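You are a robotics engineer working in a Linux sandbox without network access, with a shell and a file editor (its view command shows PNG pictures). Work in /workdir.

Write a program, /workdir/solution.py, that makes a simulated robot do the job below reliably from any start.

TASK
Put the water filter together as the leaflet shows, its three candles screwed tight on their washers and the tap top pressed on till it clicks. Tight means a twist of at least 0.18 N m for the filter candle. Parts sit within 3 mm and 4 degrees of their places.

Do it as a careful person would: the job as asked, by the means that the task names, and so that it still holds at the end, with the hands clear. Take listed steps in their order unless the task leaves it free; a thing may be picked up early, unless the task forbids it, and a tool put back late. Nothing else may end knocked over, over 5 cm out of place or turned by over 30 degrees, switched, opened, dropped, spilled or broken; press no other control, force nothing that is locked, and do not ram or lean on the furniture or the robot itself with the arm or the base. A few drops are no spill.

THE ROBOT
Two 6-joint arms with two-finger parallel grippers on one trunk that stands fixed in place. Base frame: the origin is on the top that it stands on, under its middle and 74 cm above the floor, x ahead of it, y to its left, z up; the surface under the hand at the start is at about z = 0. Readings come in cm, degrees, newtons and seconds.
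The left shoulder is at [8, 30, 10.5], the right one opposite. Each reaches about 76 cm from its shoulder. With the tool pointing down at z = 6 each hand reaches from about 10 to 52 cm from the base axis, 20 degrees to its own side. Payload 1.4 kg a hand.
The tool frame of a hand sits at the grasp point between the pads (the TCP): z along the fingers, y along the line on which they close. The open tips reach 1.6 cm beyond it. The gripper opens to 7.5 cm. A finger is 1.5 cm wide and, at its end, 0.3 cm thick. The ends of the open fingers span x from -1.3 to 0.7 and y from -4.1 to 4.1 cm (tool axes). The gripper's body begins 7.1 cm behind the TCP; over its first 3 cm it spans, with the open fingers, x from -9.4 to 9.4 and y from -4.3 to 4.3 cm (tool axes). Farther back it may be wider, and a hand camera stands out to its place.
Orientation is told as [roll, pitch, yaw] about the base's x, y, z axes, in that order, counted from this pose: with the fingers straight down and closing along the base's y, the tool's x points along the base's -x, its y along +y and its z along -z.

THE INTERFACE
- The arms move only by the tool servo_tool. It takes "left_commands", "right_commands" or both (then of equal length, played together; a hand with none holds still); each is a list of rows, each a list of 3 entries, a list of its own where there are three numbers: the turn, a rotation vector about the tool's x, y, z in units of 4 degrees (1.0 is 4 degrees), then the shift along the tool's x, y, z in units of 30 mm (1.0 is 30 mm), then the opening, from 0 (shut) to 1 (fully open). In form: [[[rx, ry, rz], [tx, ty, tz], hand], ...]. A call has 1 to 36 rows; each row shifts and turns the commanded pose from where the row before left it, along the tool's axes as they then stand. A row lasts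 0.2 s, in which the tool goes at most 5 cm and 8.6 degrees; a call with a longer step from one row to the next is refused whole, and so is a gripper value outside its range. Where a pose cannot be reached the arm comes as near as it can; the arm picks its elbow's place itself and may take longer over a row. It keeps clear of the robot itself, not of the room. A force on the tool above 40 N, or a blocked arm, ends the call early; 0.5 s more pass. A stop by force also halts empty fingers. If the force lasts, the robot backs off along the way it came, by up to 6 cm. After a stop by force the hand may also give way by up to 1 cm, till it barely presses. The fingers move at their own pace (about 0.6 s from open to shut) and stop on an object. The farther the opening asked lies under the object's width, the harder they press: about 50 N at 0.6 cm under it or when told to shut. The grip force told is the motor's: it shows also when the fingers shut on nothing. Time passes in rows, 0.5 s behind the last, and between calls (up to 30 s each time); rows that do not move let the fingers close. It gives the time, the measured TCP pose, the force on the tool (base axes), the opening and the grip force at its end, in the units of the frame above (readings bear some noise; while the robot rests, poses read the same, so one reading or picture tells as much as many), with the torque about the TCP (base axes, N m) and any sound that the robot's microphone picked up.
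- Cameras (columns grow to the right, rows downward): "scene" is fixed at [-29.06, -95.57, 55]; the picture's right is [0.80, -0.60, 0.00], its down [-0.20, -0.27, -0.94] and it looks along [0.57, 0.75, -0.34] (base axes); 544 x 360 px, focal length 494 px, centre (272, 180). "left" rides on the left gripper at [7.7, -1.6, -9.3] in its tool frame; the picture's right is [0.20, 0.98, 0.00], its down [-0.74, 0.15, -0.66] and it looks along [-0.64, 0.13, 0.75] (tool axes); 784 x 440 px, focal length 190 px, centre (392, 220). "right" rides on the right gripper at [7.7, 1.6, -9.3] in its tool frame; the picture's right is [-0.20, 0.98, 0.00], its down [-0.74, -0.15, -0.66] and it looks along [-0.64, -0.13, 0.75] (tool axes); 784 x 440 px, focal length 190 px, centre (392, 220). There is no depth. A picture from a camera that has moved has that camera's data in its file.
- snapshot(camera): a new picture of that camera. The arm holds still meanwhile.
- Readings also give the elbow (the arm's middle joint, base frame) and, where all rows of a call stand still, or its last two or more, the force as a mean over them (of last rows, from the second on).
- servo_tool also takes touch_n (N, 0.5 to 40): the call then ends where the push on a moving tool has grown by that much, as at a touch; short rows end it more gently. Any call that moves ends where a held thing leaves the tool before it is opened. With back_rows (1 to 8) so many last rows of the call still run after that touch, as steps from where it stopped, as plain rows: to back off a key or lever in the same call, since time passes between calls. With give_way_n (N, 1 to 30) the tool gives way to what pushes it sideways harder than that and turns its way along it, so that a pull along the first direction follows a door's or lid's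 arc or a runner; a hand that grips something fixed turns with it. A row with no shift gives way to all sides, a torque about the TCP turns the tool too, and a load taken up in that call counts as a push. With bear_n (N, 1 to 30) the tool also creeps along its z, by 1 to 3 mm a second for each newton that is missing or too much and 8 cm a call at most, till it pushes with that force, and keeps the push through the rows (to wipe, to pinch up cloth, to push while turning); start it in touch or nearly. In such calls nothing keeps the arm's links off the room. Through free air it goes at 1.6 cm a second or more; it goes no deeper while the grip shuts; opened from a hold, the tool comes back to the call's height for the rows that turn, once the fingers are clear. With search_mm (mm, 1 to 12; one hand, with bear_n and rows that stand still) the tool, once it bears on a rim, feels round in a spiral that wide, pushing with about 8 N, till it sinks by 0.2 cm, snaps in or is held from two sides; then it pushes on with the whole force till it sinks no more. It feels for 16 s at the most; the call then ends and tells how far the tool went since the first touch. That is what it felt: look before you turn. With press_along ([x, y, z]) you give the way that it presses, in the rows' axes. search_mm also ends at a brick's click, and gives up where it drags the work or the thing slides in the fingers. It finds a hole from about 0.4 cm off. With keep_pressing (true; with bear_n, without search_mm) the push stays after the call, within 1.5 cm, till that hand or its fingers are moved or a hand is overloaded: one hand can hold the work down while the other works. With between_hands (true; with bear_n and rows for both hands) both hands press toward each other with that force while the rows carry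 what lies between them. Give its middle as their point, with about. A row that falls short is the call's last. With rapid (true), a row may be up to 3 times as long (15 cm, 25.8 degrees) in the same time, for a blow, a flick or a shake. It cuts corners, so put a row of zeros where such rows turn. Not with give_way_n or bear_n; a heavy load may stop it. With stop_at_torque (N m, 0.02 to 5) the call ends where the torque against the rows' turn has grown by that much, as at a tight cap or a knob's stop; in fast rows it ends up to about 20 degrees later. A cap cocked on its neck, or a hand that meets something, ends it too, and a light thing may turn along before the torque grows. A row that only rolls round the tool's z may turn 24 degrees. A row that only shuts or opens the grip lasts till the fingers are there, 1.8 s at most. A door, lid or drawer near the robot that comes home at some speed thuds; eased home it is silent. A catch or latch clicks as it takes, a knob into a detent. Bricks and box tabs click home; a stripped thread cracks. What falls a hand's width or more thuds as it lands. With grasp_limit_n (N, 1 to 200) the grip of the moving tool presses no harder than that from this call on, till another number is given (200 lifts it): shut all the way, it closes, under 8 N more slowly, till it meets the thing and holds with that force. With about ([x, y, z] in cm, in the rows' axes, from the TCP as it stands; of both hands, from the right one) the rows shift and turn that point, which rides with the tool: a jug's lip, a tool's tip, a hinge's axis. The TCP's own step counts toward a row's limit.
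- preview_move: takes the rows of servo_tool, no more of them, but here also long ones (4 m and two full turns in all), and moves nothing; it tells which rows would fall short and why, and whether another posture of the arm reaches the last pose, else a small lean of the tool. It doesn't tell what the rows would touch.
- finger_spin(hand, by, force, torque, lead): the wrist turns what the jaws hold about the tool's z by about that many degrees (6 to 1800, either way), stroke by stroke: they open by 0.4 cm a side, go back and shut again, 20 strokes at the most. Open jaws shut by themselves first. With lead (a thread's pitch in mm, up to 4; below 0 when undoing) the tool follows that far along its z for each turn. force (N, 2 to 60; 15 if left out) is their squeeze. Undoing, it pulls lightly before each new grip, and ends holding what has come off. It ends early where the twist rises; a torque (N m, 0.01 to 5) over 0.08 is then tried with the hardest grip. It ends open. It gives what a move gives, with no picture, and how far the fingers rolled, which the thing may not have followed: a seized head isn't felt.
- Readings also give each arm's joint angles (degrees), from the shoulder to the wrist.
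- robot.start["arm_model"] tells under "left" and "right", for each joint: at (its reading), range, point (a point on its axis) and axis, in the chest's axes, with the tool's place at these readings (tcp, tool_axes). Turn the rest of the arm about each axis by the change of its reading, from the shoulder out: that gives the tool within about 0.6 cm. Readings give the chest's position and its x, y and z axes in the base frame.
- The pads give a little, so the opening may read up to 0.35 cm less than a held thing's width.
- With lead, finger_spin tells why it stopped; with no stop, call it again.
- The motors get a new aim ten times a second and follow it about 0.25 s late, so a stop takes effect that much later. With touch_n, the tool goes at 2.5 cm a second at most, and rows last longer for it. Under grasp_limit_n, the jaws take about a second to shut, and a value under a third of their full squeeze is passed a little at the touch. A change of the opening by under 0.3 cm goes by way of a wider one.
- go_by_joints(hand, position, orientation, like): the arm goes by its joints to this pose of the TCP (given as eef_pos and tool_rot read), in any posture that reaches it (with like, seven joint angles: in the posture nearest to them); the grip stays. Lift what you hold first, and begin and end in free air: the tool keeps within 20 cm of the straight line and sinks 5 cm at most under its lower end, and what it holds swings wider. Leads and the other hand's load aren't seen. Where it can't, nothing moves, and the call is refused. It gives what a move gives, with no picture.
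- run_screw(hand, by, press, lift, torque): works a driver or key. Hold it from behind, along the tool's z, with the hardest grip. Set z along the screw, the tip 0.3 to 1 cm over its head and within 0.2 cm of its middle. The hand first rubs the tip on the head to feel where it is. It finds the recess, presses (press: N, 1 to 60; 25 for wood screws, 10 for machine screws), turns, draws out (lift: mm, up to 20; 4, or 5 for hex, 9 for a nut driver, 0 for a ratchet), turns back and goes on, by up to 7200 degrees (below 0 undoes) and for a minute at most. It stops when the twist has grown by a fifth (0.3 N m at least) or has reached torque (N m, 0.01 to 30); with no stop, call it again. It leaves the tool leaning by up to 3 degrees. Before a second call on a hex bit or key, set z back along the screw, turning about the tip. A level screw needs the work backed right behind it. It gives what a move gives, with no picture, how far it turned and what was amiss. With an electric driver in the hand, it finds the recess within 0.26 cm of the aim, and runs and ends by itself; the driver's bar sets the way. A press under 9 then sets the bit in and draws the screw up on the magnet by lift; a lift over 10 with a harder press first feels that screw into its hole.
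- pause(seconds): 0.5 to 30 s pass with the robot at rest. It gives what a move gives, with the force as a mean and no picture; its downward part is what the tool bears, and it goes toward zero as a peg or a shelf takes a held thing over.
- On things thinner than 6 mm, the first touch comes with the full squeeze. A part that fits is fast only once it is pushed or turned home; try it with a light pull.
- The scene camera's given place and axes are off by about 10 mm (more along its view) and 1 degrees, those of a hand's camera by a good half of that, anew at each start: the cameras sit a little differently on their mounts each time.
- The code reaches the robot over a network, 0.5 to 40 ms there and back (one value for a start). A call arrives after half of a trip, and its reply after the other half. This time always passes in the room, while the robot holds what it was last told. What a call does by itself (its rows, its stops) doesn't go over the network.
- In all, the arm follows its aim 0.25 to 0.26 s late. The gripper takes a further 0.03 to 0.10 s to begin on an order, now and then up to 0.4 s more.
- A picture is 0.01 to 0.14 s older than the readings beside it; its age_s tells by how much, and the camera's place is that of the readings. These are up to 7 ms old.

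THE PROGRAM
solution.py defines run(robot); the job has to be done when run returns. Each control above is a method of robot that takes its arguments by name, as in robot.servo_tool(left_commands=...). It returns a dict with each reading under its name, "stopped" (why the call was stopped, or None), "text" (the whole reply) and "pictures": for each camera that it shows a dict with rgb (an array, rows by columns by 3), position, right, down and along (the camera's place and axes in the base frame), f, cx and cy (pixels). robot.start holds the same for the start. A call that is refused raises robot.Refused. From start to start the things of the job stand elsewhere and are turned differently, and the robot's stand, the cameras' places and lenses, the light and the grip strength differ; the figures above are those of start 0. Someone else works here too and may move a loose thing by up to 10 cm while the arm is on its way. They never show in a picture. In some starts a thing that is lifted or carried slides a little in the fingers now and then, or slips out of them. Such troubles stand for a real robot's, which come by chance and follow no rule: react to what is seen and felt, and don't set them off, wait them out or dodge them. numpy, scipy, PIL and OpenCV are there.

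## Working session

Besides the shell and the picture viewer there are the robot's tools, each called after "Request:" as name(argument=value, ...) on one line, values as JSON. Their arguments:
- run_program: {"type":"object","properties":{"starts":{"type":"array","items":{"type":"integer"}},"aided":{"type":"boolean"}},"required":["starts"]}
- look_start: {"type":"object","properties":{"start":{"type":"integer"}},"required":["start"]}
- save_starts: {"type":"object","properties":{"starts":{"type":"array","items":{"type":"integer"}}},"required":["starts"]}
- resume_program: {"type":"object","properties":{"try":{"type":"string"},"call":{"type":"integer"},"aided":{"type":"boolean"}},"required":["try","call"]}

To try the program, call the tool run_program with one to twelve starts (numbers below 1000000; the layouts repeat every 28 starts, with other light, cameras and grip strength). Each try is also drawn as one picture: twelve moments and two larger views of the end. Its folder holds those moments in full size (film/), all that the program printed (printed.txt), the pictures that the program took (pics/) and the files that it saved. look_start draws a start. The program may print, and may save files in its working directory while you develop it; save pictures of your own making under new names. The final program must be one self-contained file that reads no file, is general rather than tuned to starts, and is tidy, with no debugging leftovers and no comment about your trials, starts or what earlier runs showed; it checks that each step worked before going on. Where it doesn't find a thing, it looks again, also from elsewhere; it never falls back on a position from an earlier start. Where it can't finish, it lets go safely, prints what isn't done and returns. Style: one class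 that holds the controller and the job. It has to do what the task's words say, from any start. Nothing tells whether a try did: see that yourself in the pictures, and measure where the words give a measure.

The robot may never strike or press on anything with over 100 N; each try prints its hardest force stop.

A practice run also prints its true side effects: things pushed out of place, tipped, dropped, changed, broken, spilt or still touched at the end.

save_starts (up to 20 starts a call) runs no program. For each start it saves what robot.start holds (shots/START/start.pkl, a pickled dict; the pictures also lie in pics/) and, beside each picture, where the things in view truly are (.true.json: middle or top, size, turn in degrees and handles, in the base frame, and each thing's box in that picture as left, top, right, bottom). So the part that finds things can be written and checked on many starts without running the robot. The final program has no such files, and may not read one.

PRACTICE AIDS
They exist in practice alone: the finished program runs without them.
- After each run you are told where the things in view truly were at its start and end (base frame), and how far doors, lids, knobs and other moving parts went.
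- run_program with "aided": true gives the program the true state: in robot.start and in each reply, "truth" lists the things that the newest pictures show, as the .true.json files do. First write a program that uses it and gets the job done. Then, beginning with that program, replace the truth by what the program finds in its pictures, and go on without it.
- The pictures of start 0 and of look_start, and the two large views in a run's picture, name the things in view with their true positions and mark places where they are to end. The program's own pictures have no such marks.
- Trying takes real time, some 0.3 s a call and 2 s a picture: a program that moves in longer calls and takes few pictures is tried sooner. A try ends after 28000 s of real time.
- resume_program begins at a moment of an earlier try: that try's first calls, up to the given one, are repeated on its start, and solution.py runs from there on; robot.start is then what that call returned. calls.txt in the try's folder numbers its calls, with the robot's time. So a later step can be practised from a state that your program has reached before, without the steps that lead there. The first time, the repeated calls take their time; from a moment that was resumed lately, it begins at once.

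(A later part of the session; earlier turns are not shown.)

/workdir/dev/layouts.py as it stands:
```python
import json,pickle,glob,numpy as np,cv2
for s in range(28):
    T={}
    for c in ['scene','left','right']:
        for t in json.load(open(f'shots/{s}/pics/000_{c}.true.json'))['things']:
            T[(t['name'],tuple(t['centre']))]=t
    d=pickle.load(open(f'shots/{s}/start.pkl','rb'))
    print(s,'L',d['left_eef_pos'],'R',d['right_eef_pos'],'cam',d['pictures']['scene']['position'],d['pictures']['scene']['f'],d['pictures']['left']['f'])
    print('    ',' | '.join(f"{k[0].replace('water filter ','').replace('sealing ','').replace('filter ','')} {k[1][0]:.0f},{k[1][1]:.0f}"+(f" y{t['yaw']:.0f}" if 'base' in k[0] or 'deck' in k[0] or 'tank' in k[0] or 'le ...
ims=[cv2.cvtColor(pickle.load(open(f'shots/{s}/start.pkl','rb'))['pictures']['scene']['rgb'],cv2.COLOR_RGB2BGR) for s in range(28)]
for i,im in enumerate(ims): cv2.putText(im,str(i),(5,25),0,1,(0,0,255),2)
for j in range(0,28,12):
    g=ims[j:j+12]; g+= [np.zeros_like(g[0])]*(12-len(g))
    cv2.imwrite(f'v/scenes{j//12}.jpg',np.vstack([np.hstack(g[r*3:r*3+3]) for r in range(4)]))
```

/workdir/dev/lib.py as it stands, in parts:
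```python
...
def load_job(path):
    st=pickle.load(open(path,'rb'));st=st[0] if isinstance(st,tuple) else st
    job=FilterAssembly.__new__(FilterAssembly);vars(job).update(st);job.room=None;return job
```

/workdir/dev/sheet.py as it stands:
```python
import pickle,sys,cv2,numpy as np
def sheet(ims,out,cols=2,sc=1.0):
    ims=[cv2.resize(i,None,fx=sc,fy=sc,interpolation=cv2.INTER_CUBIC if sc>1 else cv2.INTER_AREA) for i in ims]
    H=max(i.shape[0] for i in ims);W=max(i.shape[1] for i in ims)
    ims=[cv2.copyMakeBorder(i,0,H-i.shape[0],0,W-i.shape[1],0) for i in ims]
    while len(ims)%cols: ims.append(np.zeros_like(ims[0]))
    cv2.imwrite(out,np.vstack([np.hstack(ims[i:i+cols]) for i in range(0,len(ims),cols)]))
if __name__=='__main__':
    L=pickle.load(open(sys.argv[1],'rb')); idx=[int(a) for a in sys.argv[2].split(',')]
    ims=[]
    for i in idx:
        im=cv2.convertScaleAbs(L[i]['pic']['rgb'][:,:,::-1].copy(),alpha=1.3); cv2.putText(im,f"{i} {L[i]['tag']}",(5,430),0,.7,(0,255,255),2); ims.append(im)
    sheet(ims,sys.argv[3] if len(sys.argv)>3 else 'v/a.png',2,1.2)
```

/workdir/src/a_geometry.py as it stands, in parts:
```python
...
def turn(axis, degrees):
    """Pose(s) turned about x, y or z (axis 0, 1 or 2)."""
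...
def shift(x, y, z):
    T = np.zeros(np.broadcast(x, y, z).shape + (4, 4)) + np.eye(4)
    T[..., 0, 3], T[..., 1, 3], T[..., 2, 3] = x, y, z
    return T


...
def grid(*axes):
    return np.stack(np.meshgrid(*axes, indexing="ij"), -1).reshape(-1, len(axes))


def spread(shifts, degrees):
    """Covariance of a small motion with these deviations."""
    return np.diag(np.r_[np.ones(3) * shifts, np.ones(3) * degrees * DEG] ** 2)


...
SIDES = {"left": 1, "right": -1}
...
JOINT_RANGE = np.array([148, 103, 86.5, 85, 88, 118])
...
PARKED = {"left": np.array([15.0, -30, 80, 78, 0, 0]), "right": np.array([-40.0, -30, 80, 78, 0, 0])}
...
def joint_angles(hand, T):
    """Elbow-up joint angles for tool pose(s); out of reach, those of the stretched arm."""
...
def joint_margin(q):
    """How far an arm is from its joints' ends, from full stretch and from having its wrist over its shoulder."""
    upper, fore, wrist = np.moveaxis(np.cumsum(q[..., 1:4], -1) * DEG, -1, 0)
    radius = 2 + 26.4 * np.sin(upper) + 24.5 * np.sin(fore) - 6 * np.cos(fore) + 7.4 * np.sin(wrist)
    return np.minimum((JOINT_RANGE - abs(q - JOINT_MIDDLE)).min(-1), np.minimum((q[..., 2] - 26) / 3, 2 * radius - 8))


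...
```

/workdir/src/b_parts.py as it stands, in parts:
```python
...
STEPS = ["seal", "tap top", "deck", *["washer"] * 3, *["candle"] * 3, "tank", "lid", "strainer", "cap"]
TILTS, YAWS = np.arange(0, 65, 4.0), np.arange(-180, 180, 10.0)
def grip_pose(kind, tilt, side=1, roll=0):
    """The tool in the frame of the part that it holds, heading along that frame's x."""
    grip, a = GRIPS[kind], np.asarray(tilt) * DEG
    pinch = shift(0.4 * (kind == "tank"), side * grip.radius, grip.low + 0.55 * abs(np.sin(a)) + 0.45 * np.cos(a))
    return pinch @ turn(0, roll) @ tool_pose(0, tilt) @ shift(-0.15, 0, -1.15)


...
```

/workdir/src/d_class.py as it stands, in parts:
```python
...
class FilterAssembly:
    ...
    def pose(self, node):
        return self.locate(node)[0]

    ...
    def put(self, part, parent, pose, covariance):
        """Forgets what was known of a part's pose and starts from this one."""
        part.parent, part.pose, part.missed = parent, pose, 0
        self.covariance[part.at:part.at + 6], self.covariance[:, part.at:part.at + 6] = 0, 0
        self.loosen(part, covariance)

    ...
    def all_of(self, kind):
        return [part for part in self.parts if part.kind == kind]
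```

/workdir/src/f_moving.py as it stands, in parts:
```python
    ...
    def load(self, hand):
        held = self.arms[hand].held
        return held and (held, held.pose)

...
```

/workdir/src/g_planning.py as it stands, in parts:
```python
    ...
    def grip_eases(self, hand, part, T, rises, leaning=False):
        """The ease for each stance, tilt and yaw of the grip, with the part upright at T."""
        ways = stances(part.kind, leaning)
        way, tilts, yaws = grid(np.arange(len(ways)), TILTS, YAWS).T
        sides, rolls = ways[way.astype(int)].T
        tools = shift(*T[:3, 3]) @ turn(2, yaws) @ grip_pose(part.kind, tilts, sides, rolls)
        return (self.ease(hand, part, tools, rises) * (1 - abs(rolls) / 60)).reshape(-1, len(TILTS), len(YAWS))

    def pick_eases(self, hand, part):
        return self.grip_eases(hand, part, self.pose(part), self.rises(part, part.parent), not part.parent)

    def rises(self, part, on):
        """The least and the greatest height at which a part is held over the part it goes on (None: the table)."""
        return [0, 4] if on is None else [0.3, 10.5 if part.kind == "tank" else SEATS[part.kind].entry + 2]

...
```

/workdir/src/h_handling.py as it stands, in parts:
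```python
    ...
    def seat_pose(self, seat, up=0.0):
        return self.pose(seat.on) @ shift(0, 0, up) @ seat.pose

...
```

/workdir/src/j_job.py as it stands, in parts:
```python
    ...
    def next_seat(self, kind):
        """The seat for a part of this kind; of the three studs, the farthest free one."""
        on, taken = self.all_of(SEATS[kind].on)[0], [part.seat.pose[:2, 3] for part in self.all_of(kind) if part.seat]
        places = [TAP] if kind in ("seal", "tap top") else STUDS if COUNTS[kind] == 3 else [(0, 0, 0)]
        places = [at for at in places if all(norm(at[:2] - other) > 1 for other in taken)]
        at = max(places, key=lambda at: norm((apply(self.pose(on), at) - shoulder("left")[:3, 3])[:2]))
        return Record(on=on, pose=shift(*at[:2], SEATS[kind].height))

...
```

```bash
cd /workdir; cat dev/harness.py dev/x6.py dev/x8.py dev/x9.py dev/plans.py dev/s.sh dev/lib.py dev/ed.py
```

```text
# ---- development harness
import pickle, os, time, traceback, copy
class Recorder:
    def __init__(s, robot, n=0):
        s.r = robot; s.start = robot.start; s.Refused = robot.Refused; s.n = n; s.log = []; s.last={}; s.hands=None
        s.log.append(('start', None, s.strip(robot.start)))
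    def watch(s, r):
        if 'left_eef_pos' in r: s.hands=(r['left_eef_pos'],r['right_eef_pos'])
        for t in r.get('truth',[]):
            if t['name'] in NAMES and t['tilt']>20 and (t['name'],round(t['centre'][0]),round(t['centre'][1])) not in s.last:
                s.last[t['name'],round(t['centre'][0]),round(t['centre'][1])]=1;say(s.n,'TIPPED',t)
            if t['name'] in NAMES and COUNTS[NAMES[t['name']]]==1:
                old=s.last.get(t['name']);s.last[t['name']]=t
                if old and old['foot_top_z'][0]<.1 and t['foot_top_z'][0]<.1 and norm(np.subtract(old['centre'],t['centre']))>1: say(s.n,'MOVED',t['name'],old['centre'],t['centre'],old['yaw'],t['yaw'],t['tilt'],s.hands)
    def strip(s, r):
        r = dict(r); r['pictures'] = {k: {a: b for a, b in p.items() if a != 'rgb'} for k, p in r.get('pictures', {}).items()}
        return r
    def __getattr__(s, name):
        def call(**kw):
            s.n += 1; r = getattr(s.r, name)(**kw); s.log.append((name, kw, s.strip(r)))
            if r.get('heard') or r['stopped']: say(s.n,name,'HEARD',r.get('heard'),'STOPPED',r['stopped'])
            s.watch(r)
            return r
        return call
def state(job): return {k: v for k, v in vars(job).items() if k not in ('robot', 'room')}
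NAMES={'water filter base':'base','tap seal':'seal','tap top':'tap top','candle deck':'deck','sealing washer':'washer','upper tank':'tank','filter lid':'lid','strainer cup':'strainer','filler cap':'cap','filter candle':'candle'}
def true_pose(t):
    k=NAMES[t['name']];c=np.array(t['centre'],float);c[2]=t['foot_top_z'][0]
    if k=='base': return shift(*c)@turn(2,t['yaw']+90)@shift(1.79,0,0)
    if k=='deck': return shift(*c)@turn(2,t['yaw']+90)@shift(-.8,0,0)
    return shift(*c)
np.set_printoptions(linewidth=200,suppress=True,precision=2)
def truth_of(job,part):
    ts=[t for t in job.robot.log[-1][2].get('truth',[]) if NAMES.get(t['name'])==part.kind]
    return min(ts,key=lambda t:norm(true_pose(t)[:3,3]-job.pose(part)[:3,3]),default=None)
def fs(f): return 'none' if f is None else f'n{f.count} sh{f.share:.2f} col{f.colours:.2f} sur{f.surprise:.0f}{f" m{f.marks}:{f.marks_share:.2f}" if f.marks>3 else ""} {"ok" if f.good else "BAD"}'
def draw(job,view,sc=2):
    im=cv2.resize(cv2.convertScaleAbs(view.rgb[:,:,::-1]*(1-.3*(view.free[...,None]==0)),alpha=1.3),None,fx=sc,fy=sc,interpolation=cv2.INTER_CUBIC)
    C=job.pose(job.arms[view.hand].camera)
    for p in job.parts:
        e=expected_edges(view,C,p.kind,job.pose(p),job.scene(p))
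        if e is None: continue
        u=project(view,apply(inv(C)@job.pose(p),e.points));off,ok=edge_offsets(view,u,e,2)
        for a,o,g in zip(u,off,ok): cv2.circle(im,tuple(int(b) for b in ((a+.5)*sc-.5).round()),1,(0,255,0) if g and abs(o)<.8 else (0,255,255) if g else (0,0,255),-1)
    return im
import collections
RECENT=collections.deque(maxlen=3)
def say(*a):
    open('notes.txt','a').write(' '.join(str(x) for x in a)+'\n')
def sounds(job):
    return job.reply.get('heard','')
class Dev(FilterAssembly):
    pictures=True
    def note(s,what,*a):
        n=s.robot.n
        if what=='look':
            hand,view=a
            say(n,'look',hand,'; '.join(p.kind+' '+fs(f) for p in s.parts for f in [view.fits.get(p.at)] if f and (not f.good or p.parent==hand or norm(s.pose(p)[:3,3]-s.pose(hand)[:3,3])<14)))
            if s.pictures: cv2.imwrite(f'o{n:04d}.jpg',draw(s,view))
        elif what=='swing':
            hand,part,yaw=a;t=truth_of(s,part);b=truth_of(s,part.parent)
            say(n,'swing',round(yaw),s.reply[hand+'_torque'][2],s.reply[hand+'_contact_force'],t and (t['yaw'],t['foot_top_z'][0],t['tilt']),b and (b['yaw'],b['tilt']))
        elif what=='shut':
            hand,part=a;say(n,'shut',s.reply[hand+'_finger_gap'],s.reply[hand+'_grip_force'],s.reply[hand+'_contact_force'],'tip',round(apply(s.pose(hand),finger_pieces(2)[0])[:,2].min()-s.pose(part)[2,3],2),[(t['centre'],t['tilt']) for t in [truth_of(s,part)] if t])
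        elif what in('hover','lower','seated'):
            hand,part,seat=a[:3];e=s.off_seat(part,seat);t,b=truth_of(s,part),seat.on and truth_of(s,seat.on)
            M,J=s.relative(part,seat.on);sg=np.sqrt(np.diag(J@s.covariance@J.T))
            tr=None
            if t and b:
                U=min([true_pose(b)@turn(2,a) for a in (0,120,240)],key=lambda U:norm(U[:2,0]-s.pose(seat.on)[:2,0])) if seat.on.kind in PERIODS else shift(*true_pose(b)[:3,3])@turn(2,heading(s.pose(seat.on)[:2,0]))
                tr=(inv(U@seat.pose)@true_pose(t))[:3,3]
            say(n,what,part.kind,'est',e[:3],(e[3:]/DEG).round(1),'sig',sg[:3],'true',tr,t and t['tilt'],b and b['tilt'],'F',s.reply[hand+'_contact_force'],*[round(x,2) for x in a[3:]])
        elif what=='mishap':
            p,f,o=a;say(n,'MISHAP',p.kind,getattr(p.parent,'kind',p.parent),fs(f),'->',fs(o),o.motion[:3],(o.motion[3:]/DEG).round(1))
        elif what=='settle':
            d=norm((s.pose(a[0])-a[1])[:3,3])
            if d>.6: say(n,'MISS',round(d,2),s.reply[a[0]+'_contact_force'])
        elif what=='plan':
            p=a[0];say(n,'plan',p.part.kind,s.pose(p.part)[:3,3].round(1),p.hand,round(p.ease,2),'tilt',round(lean(p.grip)),'yaw',round(heading(p.grip[:2,1])-90),getattr(p,'spot',''))
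        elif what=='step':
            s.steps=getattr(s,'steps',-1)+1;s.checkpoint(str(s.steps));say(n,'STEP',a[0],'t',s.reply['time_s'],'cpu',round(time.process_time()))
        elif what=='setback':
            say(n,'SETBACK',a[0],[f.name for f in traceback.extract_tb(a[0].__traceback__)][1:]);s.checkpoint(f's{n}')
            for m,blob in RECENT: open(f'lk_{m:04d}.pkl','wb').write(blob)
        elif what!='try': say(n,what,*a)
    def look(s,hand,picture=None):
        picture=picture or s.robot.snapshot(camera=hand)["pictures"][hand]
        st=state(s);st['sightings']=[None]*len(s.sightings);RECENT.append((s.robot.n,pickle.dumps((st,hand,picture,s.robot.log[-1][2].get('truth')))))
        return super().look(hand,picture)
    def checkpoint(s,name,**more):
        pickle.dump((state(s),s.robot.n,more),open(f'ck_{name}.pkl','wb'));say('checkpoint',name,'call',s.robot.n)
def resume(robot,run,name):
    st,n,more=pickle.load(open(f'/workdir/runs/{run}/ck_{name}.pkl','rb'))
    job=Dev.__new__(Dev);vars(job).update(st);job.room=None;job.robot=Recorder(robot,n);return job,Record(**more)
def guarded(f):
    def run(robot):
        box=[]
        try: f(robot,box)
        except Exception: traceback.print_exc(limit=-3)
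        if box: pickle.dump(box[0].robot.log,open('log.pkl','wb'));box[0].checkpoint('end')
    return run
@guarded
def run(robot,box):
    job=Dev(Recorder(robot));box.append(job)
    try: job.assemble();print('done')
    except Setback as e: print('GAVE UP',e)
class Quick(Dev):
    def screw_down(s,c): pass
@guarded
def run(robot,box):
    job=Quick(Recorder(robot));box.append(job)
    try: job.assemble();print('done')
    except Setback as e: print('GAVE UP',e)
@guarded
def run(robot,box):
    job=Dev(Recorder(robot));box.append(job)
    job.survey();job.checkpoint('0')
    print(len(job.parts),'parts in',job.robot.n,'calls')
from lib import *
from multiprocessing import Pool
def one(f):
    job=load_job(f);job.table=(job.clutter==0).astype('f4');out=[];t=time.time()
    if len(job.parts)<14: return f,['incomplete']
    job.wall=min(job.wall,job.pose(job.all_of('base')[0])[1,3]+48)
    for h in SIDES: job.arms[h].q=PARKED[h];job.arms[h].refused=np.zeros((0,6))
    for kind in STEPS:
        seat=job.next_seat(kind)
        plan=max((job.direct_plan(p,seat) for p in job.all_of(kind) if not p.seat),key=lambda p:p.ease)
        part=plan.part
        if plan.ease<1.0:
            picks=[job.pick_eases(h,part).max() for h in SIDES];mv=job.easing_move(part,seat) if plan.ease<.7 else None
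            places=[job.grip_eases(h,part,job.seat_pose(seat),job.rises(part,seat.on)).max() for h in SIDES]
            out.append(f'{kind} {job.pose(part)[:2,3].round(0)} {plan.hand[0]} {plan.ease:.1f} pick {np.round(picks,1)} place {np.round(places,1)}'+(f" MOVE {mv.part.kind} {mv.hand[0]} {mv.spot} {mv.ease:.1f}" if mv and mv.ease>-9 else ""))
        job.put(part,seat.on,seat.pose,spread(.05,.2));part.seat=seat
    return f,out+[f'{time.time()-t:.0f}s']
if __name__=='__main__':
    fs={int(f.split('start')[1].split('/')[0])%28:f for f in sorted(glob.glob('runs/0[2-9][0-9]*/ck_0.pkl')) if f>'runs/021' and '023_start43' not in f}
    for f,o in Pool(2).imap(one,[fs[k] for k in sorted(fs) if len(sys.argv)<2 or str(k) in sys.argv[1:]]): print(int(f.split('start')[1].split('/')[0])%28,f[5:-9],' | '.join(o))
#!/bin/bash
# summary of setbacks for a batch
cd /workdir; for d in runs/$1_*; do echo "== $d $(tail -1 $d/printed.txt | cut -c1-100)"; grep -E "${2:-SETBACK|MOVED|STOPPED [^N]}" $d/notes.txt | grep -v "STOPPED.*torque" | sed "s/'//g" | cut -c1-200; done
import glob,pickle,sys,time,json,os
exec(compile(''.join(open(f).read() for f in sorted(glob.glob('/workdir/src/*.py'))),'/workdir/solution.py','exec'))
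from sheet import sheet
np.set_printoptions(linewidth=200,suppress=True,precision=2)
NAMES={'water filter base':'base','tap seal':'seal','tap top':'tap top','candle deck':'deck','sealing washer':'washer','upper tank':'tank','filter lid':'lid','strainer cup':'strainer','filler cap':'cap','filter candle':'candle'}
def true_pose(t):
    k=NAMES[t['name']];c=np.array(t['centre'],float);c[2]=t['foot_top_z'][0]
    if k=='base': return shift(*c)@turn(2,t['yaw']+90)@shift(1.79,0,0)
    if k=='deck': return shift(*c)@turn(2,t['yaw']+90)@shift(-.8,0,0)
    return shift(*c)
def draw(job,view,sc=2):
    im=cv2.resize(cv2.convertScaleAbs(view.rgb[:,:,::-1]*(1-.3*(view.free[...,None]==0)),alpha=1.3),None,fx=sc,fy=sc,interpolation=cv2.INTER_CUBIC)
    C=job.pose(job.arms[view.hand].camera)
    for p in job.parts:
        e=expected_edges(view,C,p.kind,job.pose(p),job.scene(p))
        if e is None: continue
        u=project(view,apply(inv(C)@job.pose(p),e.points));off,ok=edge_offsets(view,u,e,2)
        for a,o,g in zip(u,off,ok): cv2.circle(im,tuple(int(b) for b in ((a+.5)*sc-.5).round()),1,(0,255,0) if g and abs(o)<.8 else (0,255,255) if g else (0,0,255),-1)
    return im
def fs(f): return 'none' if f is None else f'n{f.count} sh{f.share:.2f} col{f.colours:.2f} sur{f.surprise:.0f}{f" m{f.marks}:{f.marks_share:.2f}" if f.marks>3 else ""} {"ok" if f.good else "BAD"}'
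def load_log(run):
    L=pickle.load(open(f'runs/{run}/log.pkl','rb'))
    for c in ('left','right','scene'):
        files=sorted(glob.glob(f'runs/{run}/pics/*_{c}.png'),key=lambda f:int(os.path.basename(f).split('_')[0]))
        ps=[r['pictures'][c] for name,kw,r in L if c in r['pictures']]
        for p,f in zip(ps[::-1],files[::-1]): p['rgb']=cv2.imread(f)[:,:,::-1].copy()
    return L
class Replay:
    def __init__(s,L): s.L=L;s.n=0;s.start=L[0][2];s.Refused=RuntimeError
    def __getattr__(s,name):
        def call(**kw):
            s.n+=1;assert s.L[s.n][0]==name,(s.n,name,s.L[s.n][0]);return s.L[s.n][2]
        return call
def rescan(L,note=None,each=None,stop=None):
    """runs the estimator over a log's pictures, whatever moves were made"""
    job=FilterAssembly(Record(start=L[0][2]))
    if note: job.note=note
    for h in SIDES:
        v=job.scan(h,L[0][2]['pictures'][h])
        if each: each(job,v,0)
    for n,(name,kw,r) in enumerate(L[:stop]):
        if name=='servo_tool': job.take_reading(r,'left' if 'left_commands' in kw else 'right',[])
        if name=='snapshot' and kw['camera']!='scene':
            v=job.scan(kw['camera'],r['pictures'][kw['camera']])
            if each: each(job,v,n)
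    return job
def room_picture(job):
    im=cv2.applyColorMap((job.clutter*8).clip(0,255).astype('u1'),cv2.COLORMAP_JET);im=cv2.resize(im,None,fx=4,fy=4,interpolation=0)
    px=lambda x,y:(int((y+75.5)*4),int((x+10.5)*4))
    for p in job.parts: cv2.circle(im,px(*job.pose(p)[:2,3]),int(SOLIDS[p.kind][0,3]*4),(255,255,255),1)
    cv2.line(im,px(80,-75),px(80,job.wall),(0,255,0));cv2.line(im,px(-10,job.wall),px(80,job.wall),(0,255,0))
    return im[::-1,::-1].copy()
def load_job(path):
    st=pickle.load(open(path,'rb'));st=st[0] if isinstance(st,tuple) else st
    job=FilterAssembly.__new__(FilterAssembly);vars(job).update(st);job.room=None;return job
def sub(f,a,b,n=1):
    p='/workdir/src/'+[x for x in __import__('os').listdir('/workdir/src') if x.startswith(f) and x.endswith('.py')][0];s=open(p).read()
    assert s.count(a)==n,(f,a,s.count(a));open(p,'w').write(s.replace(a,b))
def cut(f,a,b,new):
    """replaces from the start of a up to (not including) b"""
    p='/workdir/src/'+[x for x in __import__('os').listdir('/workdir/src') if x.startswith(f) and x.endswith('.py')][0];s=open(p).read()
    i=s.index(a);j=s.index(b,i+1) if b else len(s);open(p,'w').write(s[:i]+new+s[j:])
```

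```bash
cd /workdir; cat > dev/t18.py <<'E'
from lib import *
import pickle
st=pickle.load(open(glob.glob('shots/*/start.pkl')[0],'rb'))
print([ (j['range']) for j in st['arm_model']['left']['joints']] if 'joints' in st['arm_model']['left'] else st['arm_model']['left'])
mx=[]
for f in sorted(glob.glob('runs/02[123]*/log.pkl')):
    L=pickle.load(open(f,'rb'))
    q=np.array([r[h+'_joint angles'] for n,k,r in L for h in SIDES if h+'_joint angles' in r])
    print(f[5:-8],q[:,4].max(),sum('out of reach' in r['text'] for n,k,r in L),end=' | ')
print()
for d in (26,28,30,33,36,40):
  o=[]
  for z in (30.1,31.3,32.7):
    for rng in (85,87,89):
      JOINT_RANGE[3]=rng
      t,y=grid(np.arange(30,75,1.),np.arange(-90,91,5.)).T
      q=joint_angles('left',shift(6+d,30,z)@turn(2,y)@grip_pose('cap',t))
      o.append(t[joint_margin(q)>2.5].min())
  print(d,o)
E
python3 dev/t18.py; python3 dev/layouts.py 2>&1 | head -32 | cut -c1-170
```

```text
{'at': [0.35, 25.73, 0.0, 75.85, 79.72, 89.85, 0.37], 'range': [[-148.0, 173.0], [-88.0, 118.0], [0.0, 0.0], [2.0, 175.0], [-88.0, 88.0], [2.0, 178.0], [-118.0, 118.0]], 'point': [[6.0, 30.0, -4.09], [8.0, 29.99, 0.0], [8.0, 29.99, 0.0], [19.46, 29.91, 23.79], [44.67, 29.76, 24.74], [48.45, 29.74, 17.25], [44.42, 29.75, 13.82]], 'axis': [[0.0, 0.0, -1.0], [0.0062, 1.0, 0.0], [0.0, 0.0, 0.0], [0.0062, 1.0, 0.0], [0.0062, 1.0, 0.0], [0.9997, -0.0062, -0.0229], [0.0229, 0.0024, 0.9997]], 'slides': [False, False, False, False, False, False, False], 'tcp': [39.72, 29.72, 0.82], 'tool_axes': [[-0.9997, -0.0002, 0.0229], [-0.0003, 1.0, -0.0024], [-0.0229, -0.0024, -0.9997]]}
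021_start0 83.7 0 | 021_start1 84.2 0 | 021_start2 84.5 0 | 021_start3 84.2 0 | 021_start4 87.3 0 | 021_start5 83.4 0 | 022_start10 82.2 0 | 022_start11 82.7 0 | 022_start6 83.5 0 | 022_start7 82.6 0 | 022_start8 83.9 0 | 022_start9 83.5 0 | 023_start34 81.6 0 | 023_start35 81.9 0 | 023_start38 82.3 0 | 023_start39 82.7 0 | 023_start40 82.1 0 | 023_start42 81.7 0 | 023_start43 90.2 107 | 023_start45 83.0 0 | 023_start46 82.0 0 | 023_start48 82.2 0 | 023_start49 81.7 0 | 023_start50 82.0 0 | 
26 [np.float64(40.0), np.float64(39.0), np.float64(37.0), np.float64(43.0), np.float64(41.0), np.float64(40.0), np.float64(45.0), np.float64(44.0), np.float64(43.0)]
28 [np.float64(40.0), np.float64(38.0), np.float64(37.0), np.float64(42.0), np.float64(41.0), np.float64(39.0), np.float64(45.0), np.float64(43.0), np.float64(42.0)]
30 [np.float64(39.0), np.float64(38.0), np.float64(37.0), np.float64(41.0), np.float64(40.0), np.float64(39.0), np.float64(44.0), np.float64(43.0), np.float64(42.0)]
33 [np.float64(39.0), np.float64(38.0), np.float64(37.0), np.float64(41.0), np.float64(40.0), np.float64(39.0), np.float64(44.0), np.float64(43.0), np.float64(42.0)]
36 [np.float64(40.0), np.float64(39.0), np.float64(38.0), np.float64(42.0), np.float64(41.0), np.float64(40.0), np.float64(44.0), np.float64(44.0), np.float64(43.0)]
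40 [np.float64(41.0), np.float64(40.0), np.float64(40.0), np.float64(43.0), np.float64(43.0), np.float64(43.0), np.float64(46.0), np.float64(46.0), np.float64(46.0)]
0 L [39.72, 29.7, 11.37] R [39.85, -29.7, 12.01] cam [-29.06 -95.57  55.  ] 494.5 189.5
     candle deck 33,37 y26 | filler cap 47,-24 | candle 13,-12 | candle 21,8 | candle 26,19 | lid 30,-26 y-90 | idli mould 30,-43 | idli mould 46,-42 | washer 12,6 | wash
1 L [16.0, 53.39, 14.69] R [30.72, -29.72, 12.53] cam [ -9.79 -31.76  93.22] 455.5 189.5
     candle deck 32,71 y-82 | filler cap 42,8 | candle 5,45 | candle 8,61 | candle 25,23 | lid 22,10 y-90 | idli mould 23,-24 | washer 18,22 | washer 18,38 | washer 35,56
2 L [39.78, 29.69, 11.29] R [39.83, -29.74, 11.98] cam [-56.76 -74.14  47.53] 494.5 189.5
     candle deck 26,46 y52 | filler cap 49,-13 | candle 13,-10 | candle 13,11 | candle 34,28 | lid 32,-13 y-89 | idli mould 30,-33 | idli mould 46,-32 | washer 20,6 | was
3 L [39.72, 29.72, 11.32] R [39.74, -29.68, 12.02] cam [-47.66 -77.16  56.74] 494.5 189.5
     candle deck 30,45 y-114 | filler cap 51,-17 | candle 12,15 | candle 19,25 | candle 31,27 | lid 18,-13 y90 | idli mould 30,-33 | idli mould 46,-32 | washer 20,17 | wa
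4 L [15.94, 53.96, 11.71] R [39.86, -29.69, 12.1] cam [ -1.48  37.53 140.98] 494.5 189.5
     candle deck 37,56 y-91 | filler cap 47,-7 | candle 13,48 | candle 16,6 | candle 38,42 | lid 31,-5 y-89 | idli mould 46,-22 | washer 21,18 | washer 25,10 | washer 28,
5 L [39.73, 29.69, 11.33] R [39.81, -29.69, 11.98] cam [ -68.87 -114.15   81.26] 494.5 189.5
     candle deck 32,36 y-88 | filler cap 46,-24 | candle 16,-4 | candle 17,25 | candle 36,20 | lid 30,-26 y-90 | idli mould 30,-43 | idli mould 46,-42 | washer 14,14 | wa
6 L [39.78, 29.74, 10.96] R [39.84, -29.68, 11.86] cam [ -98.47 -146.56   91.88] 494.5 189.5
     candle deck 26,35 y169 | filler cap 47,-26 | candle 17,9 | candle 18,17 | candle 30,19 | lid 30,-26 y-90 | idli mould 28,-59 | idli mould 30,-43 | idli mould 46,-42 
7 L [39.75, 29.66, 11.37] R [39.81, -29.68, 12.04] cam [-26.77 -98.    47.71] 494.5 189.5
     candle deck 32,36 y-96 | filler cap 48,-25 | candle 10,1 | candle 18,6 | candle 25,21 | lid 30,-26 y-90 | idli mould 30,-43 | idli mould 46,-42 | washer 30,-12 | was
8 L [39.66, 29.72, 10.91] R [39.84, -29.67, 11.85] cam [ -48.28 -143.86   50.64] 494.5 189.5
     candle deck 33,34 y-90 | filler cap 48,-27 | candle 16,23 | candle 18,-0 | candle 23,17 | lid 30,-26 y-90 | idli mould 30,-43 | idli mould 46,-42 | washer 8,-10 | wa
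9 L [39.74, 29.69, 10.25] R [39.81, -29.69, 12.05] cam [-28.28 -94.56  57.12] 494.5 189.5
     candle deck 26,35 y-165 | filler cap 47,-25 | candle 16,16 | candle 24,18 | candle 42,22 | lid 22,-24 y-94 | idli mould 30,-43 | idli mould 46,-42 | washer 20,1 | wa
10 L [39.81, 29.65, 11.22] R [39.76, -29.69, 12.14] cam [-21.04 -49.6  120.23] 472.9 189.5
     candle deck 34,30 y-94 | filler cap 48,-31 | candle 21,6 | candle 25,14 | candle 45,16 | lid 31,-30 y-90 | idli mould 30,-48 | idli mould 46,-47 | washer 11,4 | wash
11 L [39.77, 29.7, 11.52] R [39.63, -29.68, 12.23] cam [ 12.88   4.52 109.94] 438.5 189.5
     candle deck 24,29 y168 | filler cap 49,-30 | candle 22,1 | candle 28,-16 | candle 39,19 | lid 32,-29 y-96 | idli mould 30,-48 | idli mould 46,-47 | washer 16,-26 | w
12 L [39.81, 29.71, 11.72] R [39.76, -29.68, 12.11] cam [ -52.98 -191.42   59.81] 494.5 189.5
     candle deck 33,33 y-86 | filler cap 48,-24 | candle 16,18 | candle 23,-8 | lid 30,-26 y-90 | idli mould 28,-59 | idli mould 30,-43 | idli mould 46,-42 | washer 41,-1
13 L [39.87, 29.79, 11.42] R [39.78, -29.74, 12.06] cam [ -7.22 -35.71  88.66] 361.8 189.5
     candle deck 26,46 y-129 | filler cap 44,-16 | candle 12,13 | candle 17,23 | candle 30,29 | lid 16,-12 y97 | idli mould 30,-33 | idli mould 46,-32 | washer 24,7 | was
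14 L [39.8, 29.65, 11.65] R [39.85, -29.68, 12.31] cam [  7.56 -12.33 100.32] 348.9 189.5
     candle deck 35,37 y6 | filler cap 51,-22 | candle 8,16 | candle 16,33 | candle 23,21 | lid 20,-17 y11 | idli mould 30,-38 | idli mould 46,-37 | washer 19,13 | washer
15 L [39.69, 29.75, 11.43] R [39.72, -29.73, 12.11] cam [ 14.12 -11.06 101.85] 378.0 189.5
     candle deck 34,34 y-89 | filler cap 49,-24 | candle 17,8 | candle 19,33 | candle 31,19 | lid 30,-26 y-90 | idli mould 30,-43 | idli mould 46,-42 | washer 13,-10 | wa
```

View /workdir/start0/pics/000_scene.png

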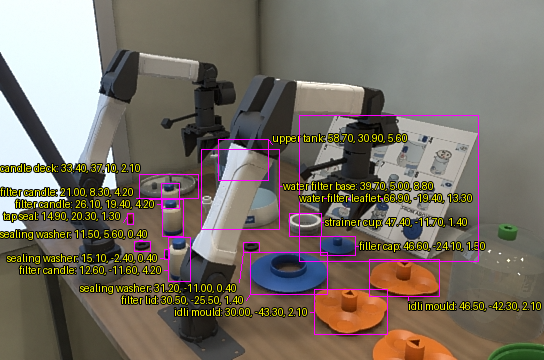

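```bash
cd /workdir; cat > dev/t18.py <<'E'
from lib import *
fs={int(f.split('start')[1].split('/')[0])%28:f for f in sorted(glob.glob('runs/0[2-9][0-9]*/ck_0.pkl')) if f>'runs/021' and '023_start43' not in f}
for k in (10,12,0):
    job=load_job(fs[k]);job.table=(job.clutter==0).astype('f4')
    for h in SIDES: job.arms[h].q=PARKED[h];job.arms[h].refused=np.zeros((0,6))
    for kind in STEPS:
        seat=job.next_seat(kind);part=[p for p in job.all_of(kind) if not p.seat][0]
        if kind=='cap': break
        job.put(part,seat.on,seat.pose,spread(.05,.2));part.seat=seat
    print(k,job.pose(part)[:3,3],job.seat_pose(seat)[:3,3])
    print(TILTS)
    for h in SIDES:
        print(h,'pick',job.pick_eases(h,part).max((0,2)).round(1))
        print(h,'place',job.grip_eases(h,part,job.seat_pose(seat),job.rises(part,seat.on)).max((0,2)).round(1))
        print(h,'place0',job.grip_eases(h,part,job.seat_pose(seat),[.3]).max((0,2)).round(1))
        print(h,job.arms[h].errors[:6],job.arms[h].errors[42:])
E
python3 dev/t18.py
```

```text
10 [ 48.55 -29.84   0.  ] [41.17  0.85 29.81]
[ 0.  4.  8. 12. 16. 20. 24. 28. 32. 36. 40. 44. 48. 52. 56. 60. 64.]
left pick [-1. -1. -1. -1. -1. -1. -1. -1. -1. -1. -1. -1. -1. -1. -1. -1. -1.]
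left place [-1.  -1.  -1.  -1.  -1.  -1.  -1.  -1.  -1.  -1.  -1.  -1.  -1.  -1.   1.7  1.6  1.6]
left place0 [-1.  -1.  -1.  -1.  -1.  -1.  -1.  -1.  -1.  -1.  -1.  -1.   0.8  1.7  1.7  1.6  1.6]
left [ 1.11  0.66 -0.4   3.    1.6   1.38] [ 0.13  0.18 -0.23 -0.01 -0.    0.01]
right pick [ 1.7  1.9  2.   2.   2.   2.   1.9  1.9  1.9  1.8  1.8  1.8  1.4  0.6 -1.  -1.  -1. ]
right place [-1.  -1.  -1.  -1.  -1.  -1.  -1.  -1.  -1.  -1.  -1.  -1.  -1.  -1.   1.7  1.6  1.6]
right place0 [-1.  -1.  -1.  -1.  -1.  -1.  -1.  -1.  -1.  -1.  -1.  -1.  -1.   1.7  1.7  1.6  1.6]
right [ 1.25  0.44 -0.3  -0.88  0.27  0.53] [ 0.09  0.04 -0.06 -0.   -0.    0.  ]
12 [ 49.29 -24.35   0.01] [44.83  4.22 29.82]
[ 0.  4.  8. 12. 16. 20. 24. 28. 32. 36. 40. 44. 48. 52. 56. 60. 64.]
left pick [-1. -1. -1. -1. -1. -1. -1. -1. -1. -1. -1. -1. -1. -1. -1. -1. -1.]
left place [-1.  -1.  -1.  -1.  -1.  -1.  -1.  -1.  -1.  -1.  -1.  -1.  -1.  -1.   1.7  1.6  1.6]
left place0 [-1.  -1.  -1.  -1.  -1.  -1.  -1.  -1.  -1.  -1.  -1.  -1.   0.2  1.7  1.7  1.6  1.6]
left [-0.79  0.14 -0.79 -2.8  -0.78 -1.15] [ 0.03 -0.04  0.02 -0.01  0.   -0.01]
right pick [ 1.6  1.9  2.   2.   2.   2.   1.9  1.9  1.9  1.8  1.8  1.8  1.5  0.6 -1.  -1.  -1. ]
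right place [-1.  -1.  -1.  -1.  -1.  -1.  -1.  -1.  -1.  -1.  -1.  -1.  -1.  -1.  -1.   0.7  1.6]
right place0 [-1.  -1.  -1.  -1.  -1.  -1.  -1.  -1.  -1.  -1.  -1.  -1.  -1.  -1.   1.   1.6  1.6]
right [-0.71  0.09 -0.31 -0.56 -0.61  0.33] [-0.05 -0.02 -0.07  0.01 -0.01  0.01]
0 [ 46.26 -23.82   0.  ] [41.05  5.26 29.82]
[ 0.  4.  8. 12. 16. 20. 24. 28. 32. 36. 40. 44. 48. 52. 56. 60. 64.]
left pick [-1.  -1.  -1.  -1.  -1.  -1.  -1.  -1.  -1.  -1.  -1.  -1.  -1.   0.6 -1.  -1.  -1. ]
left place [-1.  -1.  -1.  -1.  -1.  -1.  -1.  -1.  -1.  -1.  -1.  -1.  -1.   1.7  1.7  1.6  1.6]
left place0 [-1.  -1.  -1.  -1.  -1.  -1.  -1.  -1.  -1.  -1.  -1.   0.2  1.7  1.7  1.7  1.6  1.6]
left [ 0.12  0.1  -0.21  0.93 -0.08  1.11] [ 0.02  0.02 -0.05 -0.   -0.01  0.01]
right pick [ 1.9  1.9  2.   2.   2.   2.   1.9  1.9  1.9  1.8  1.8  1.8  1.4  0.6 -1.  -1.  -1. ]
right place [-1.  -1.  -1.  -1.  -1.  -1.  -1.  -1.  -1.  -1.  -1.  -1.  -1.  -1.  -1.   1.6  1.6]
right place0 [-1.  -1.  -1.  -1.  -1.  -1.  -1.  -1.  -1.  -1.  -1.  -1.  -1.  -1.   1.7  1.6  1.6]
right [-0.31  1.03 -0.44  1.83 -2.41 -1.69] [ 0.1  -0.23 -0.18  0.   -0.01 -0.  ]
```

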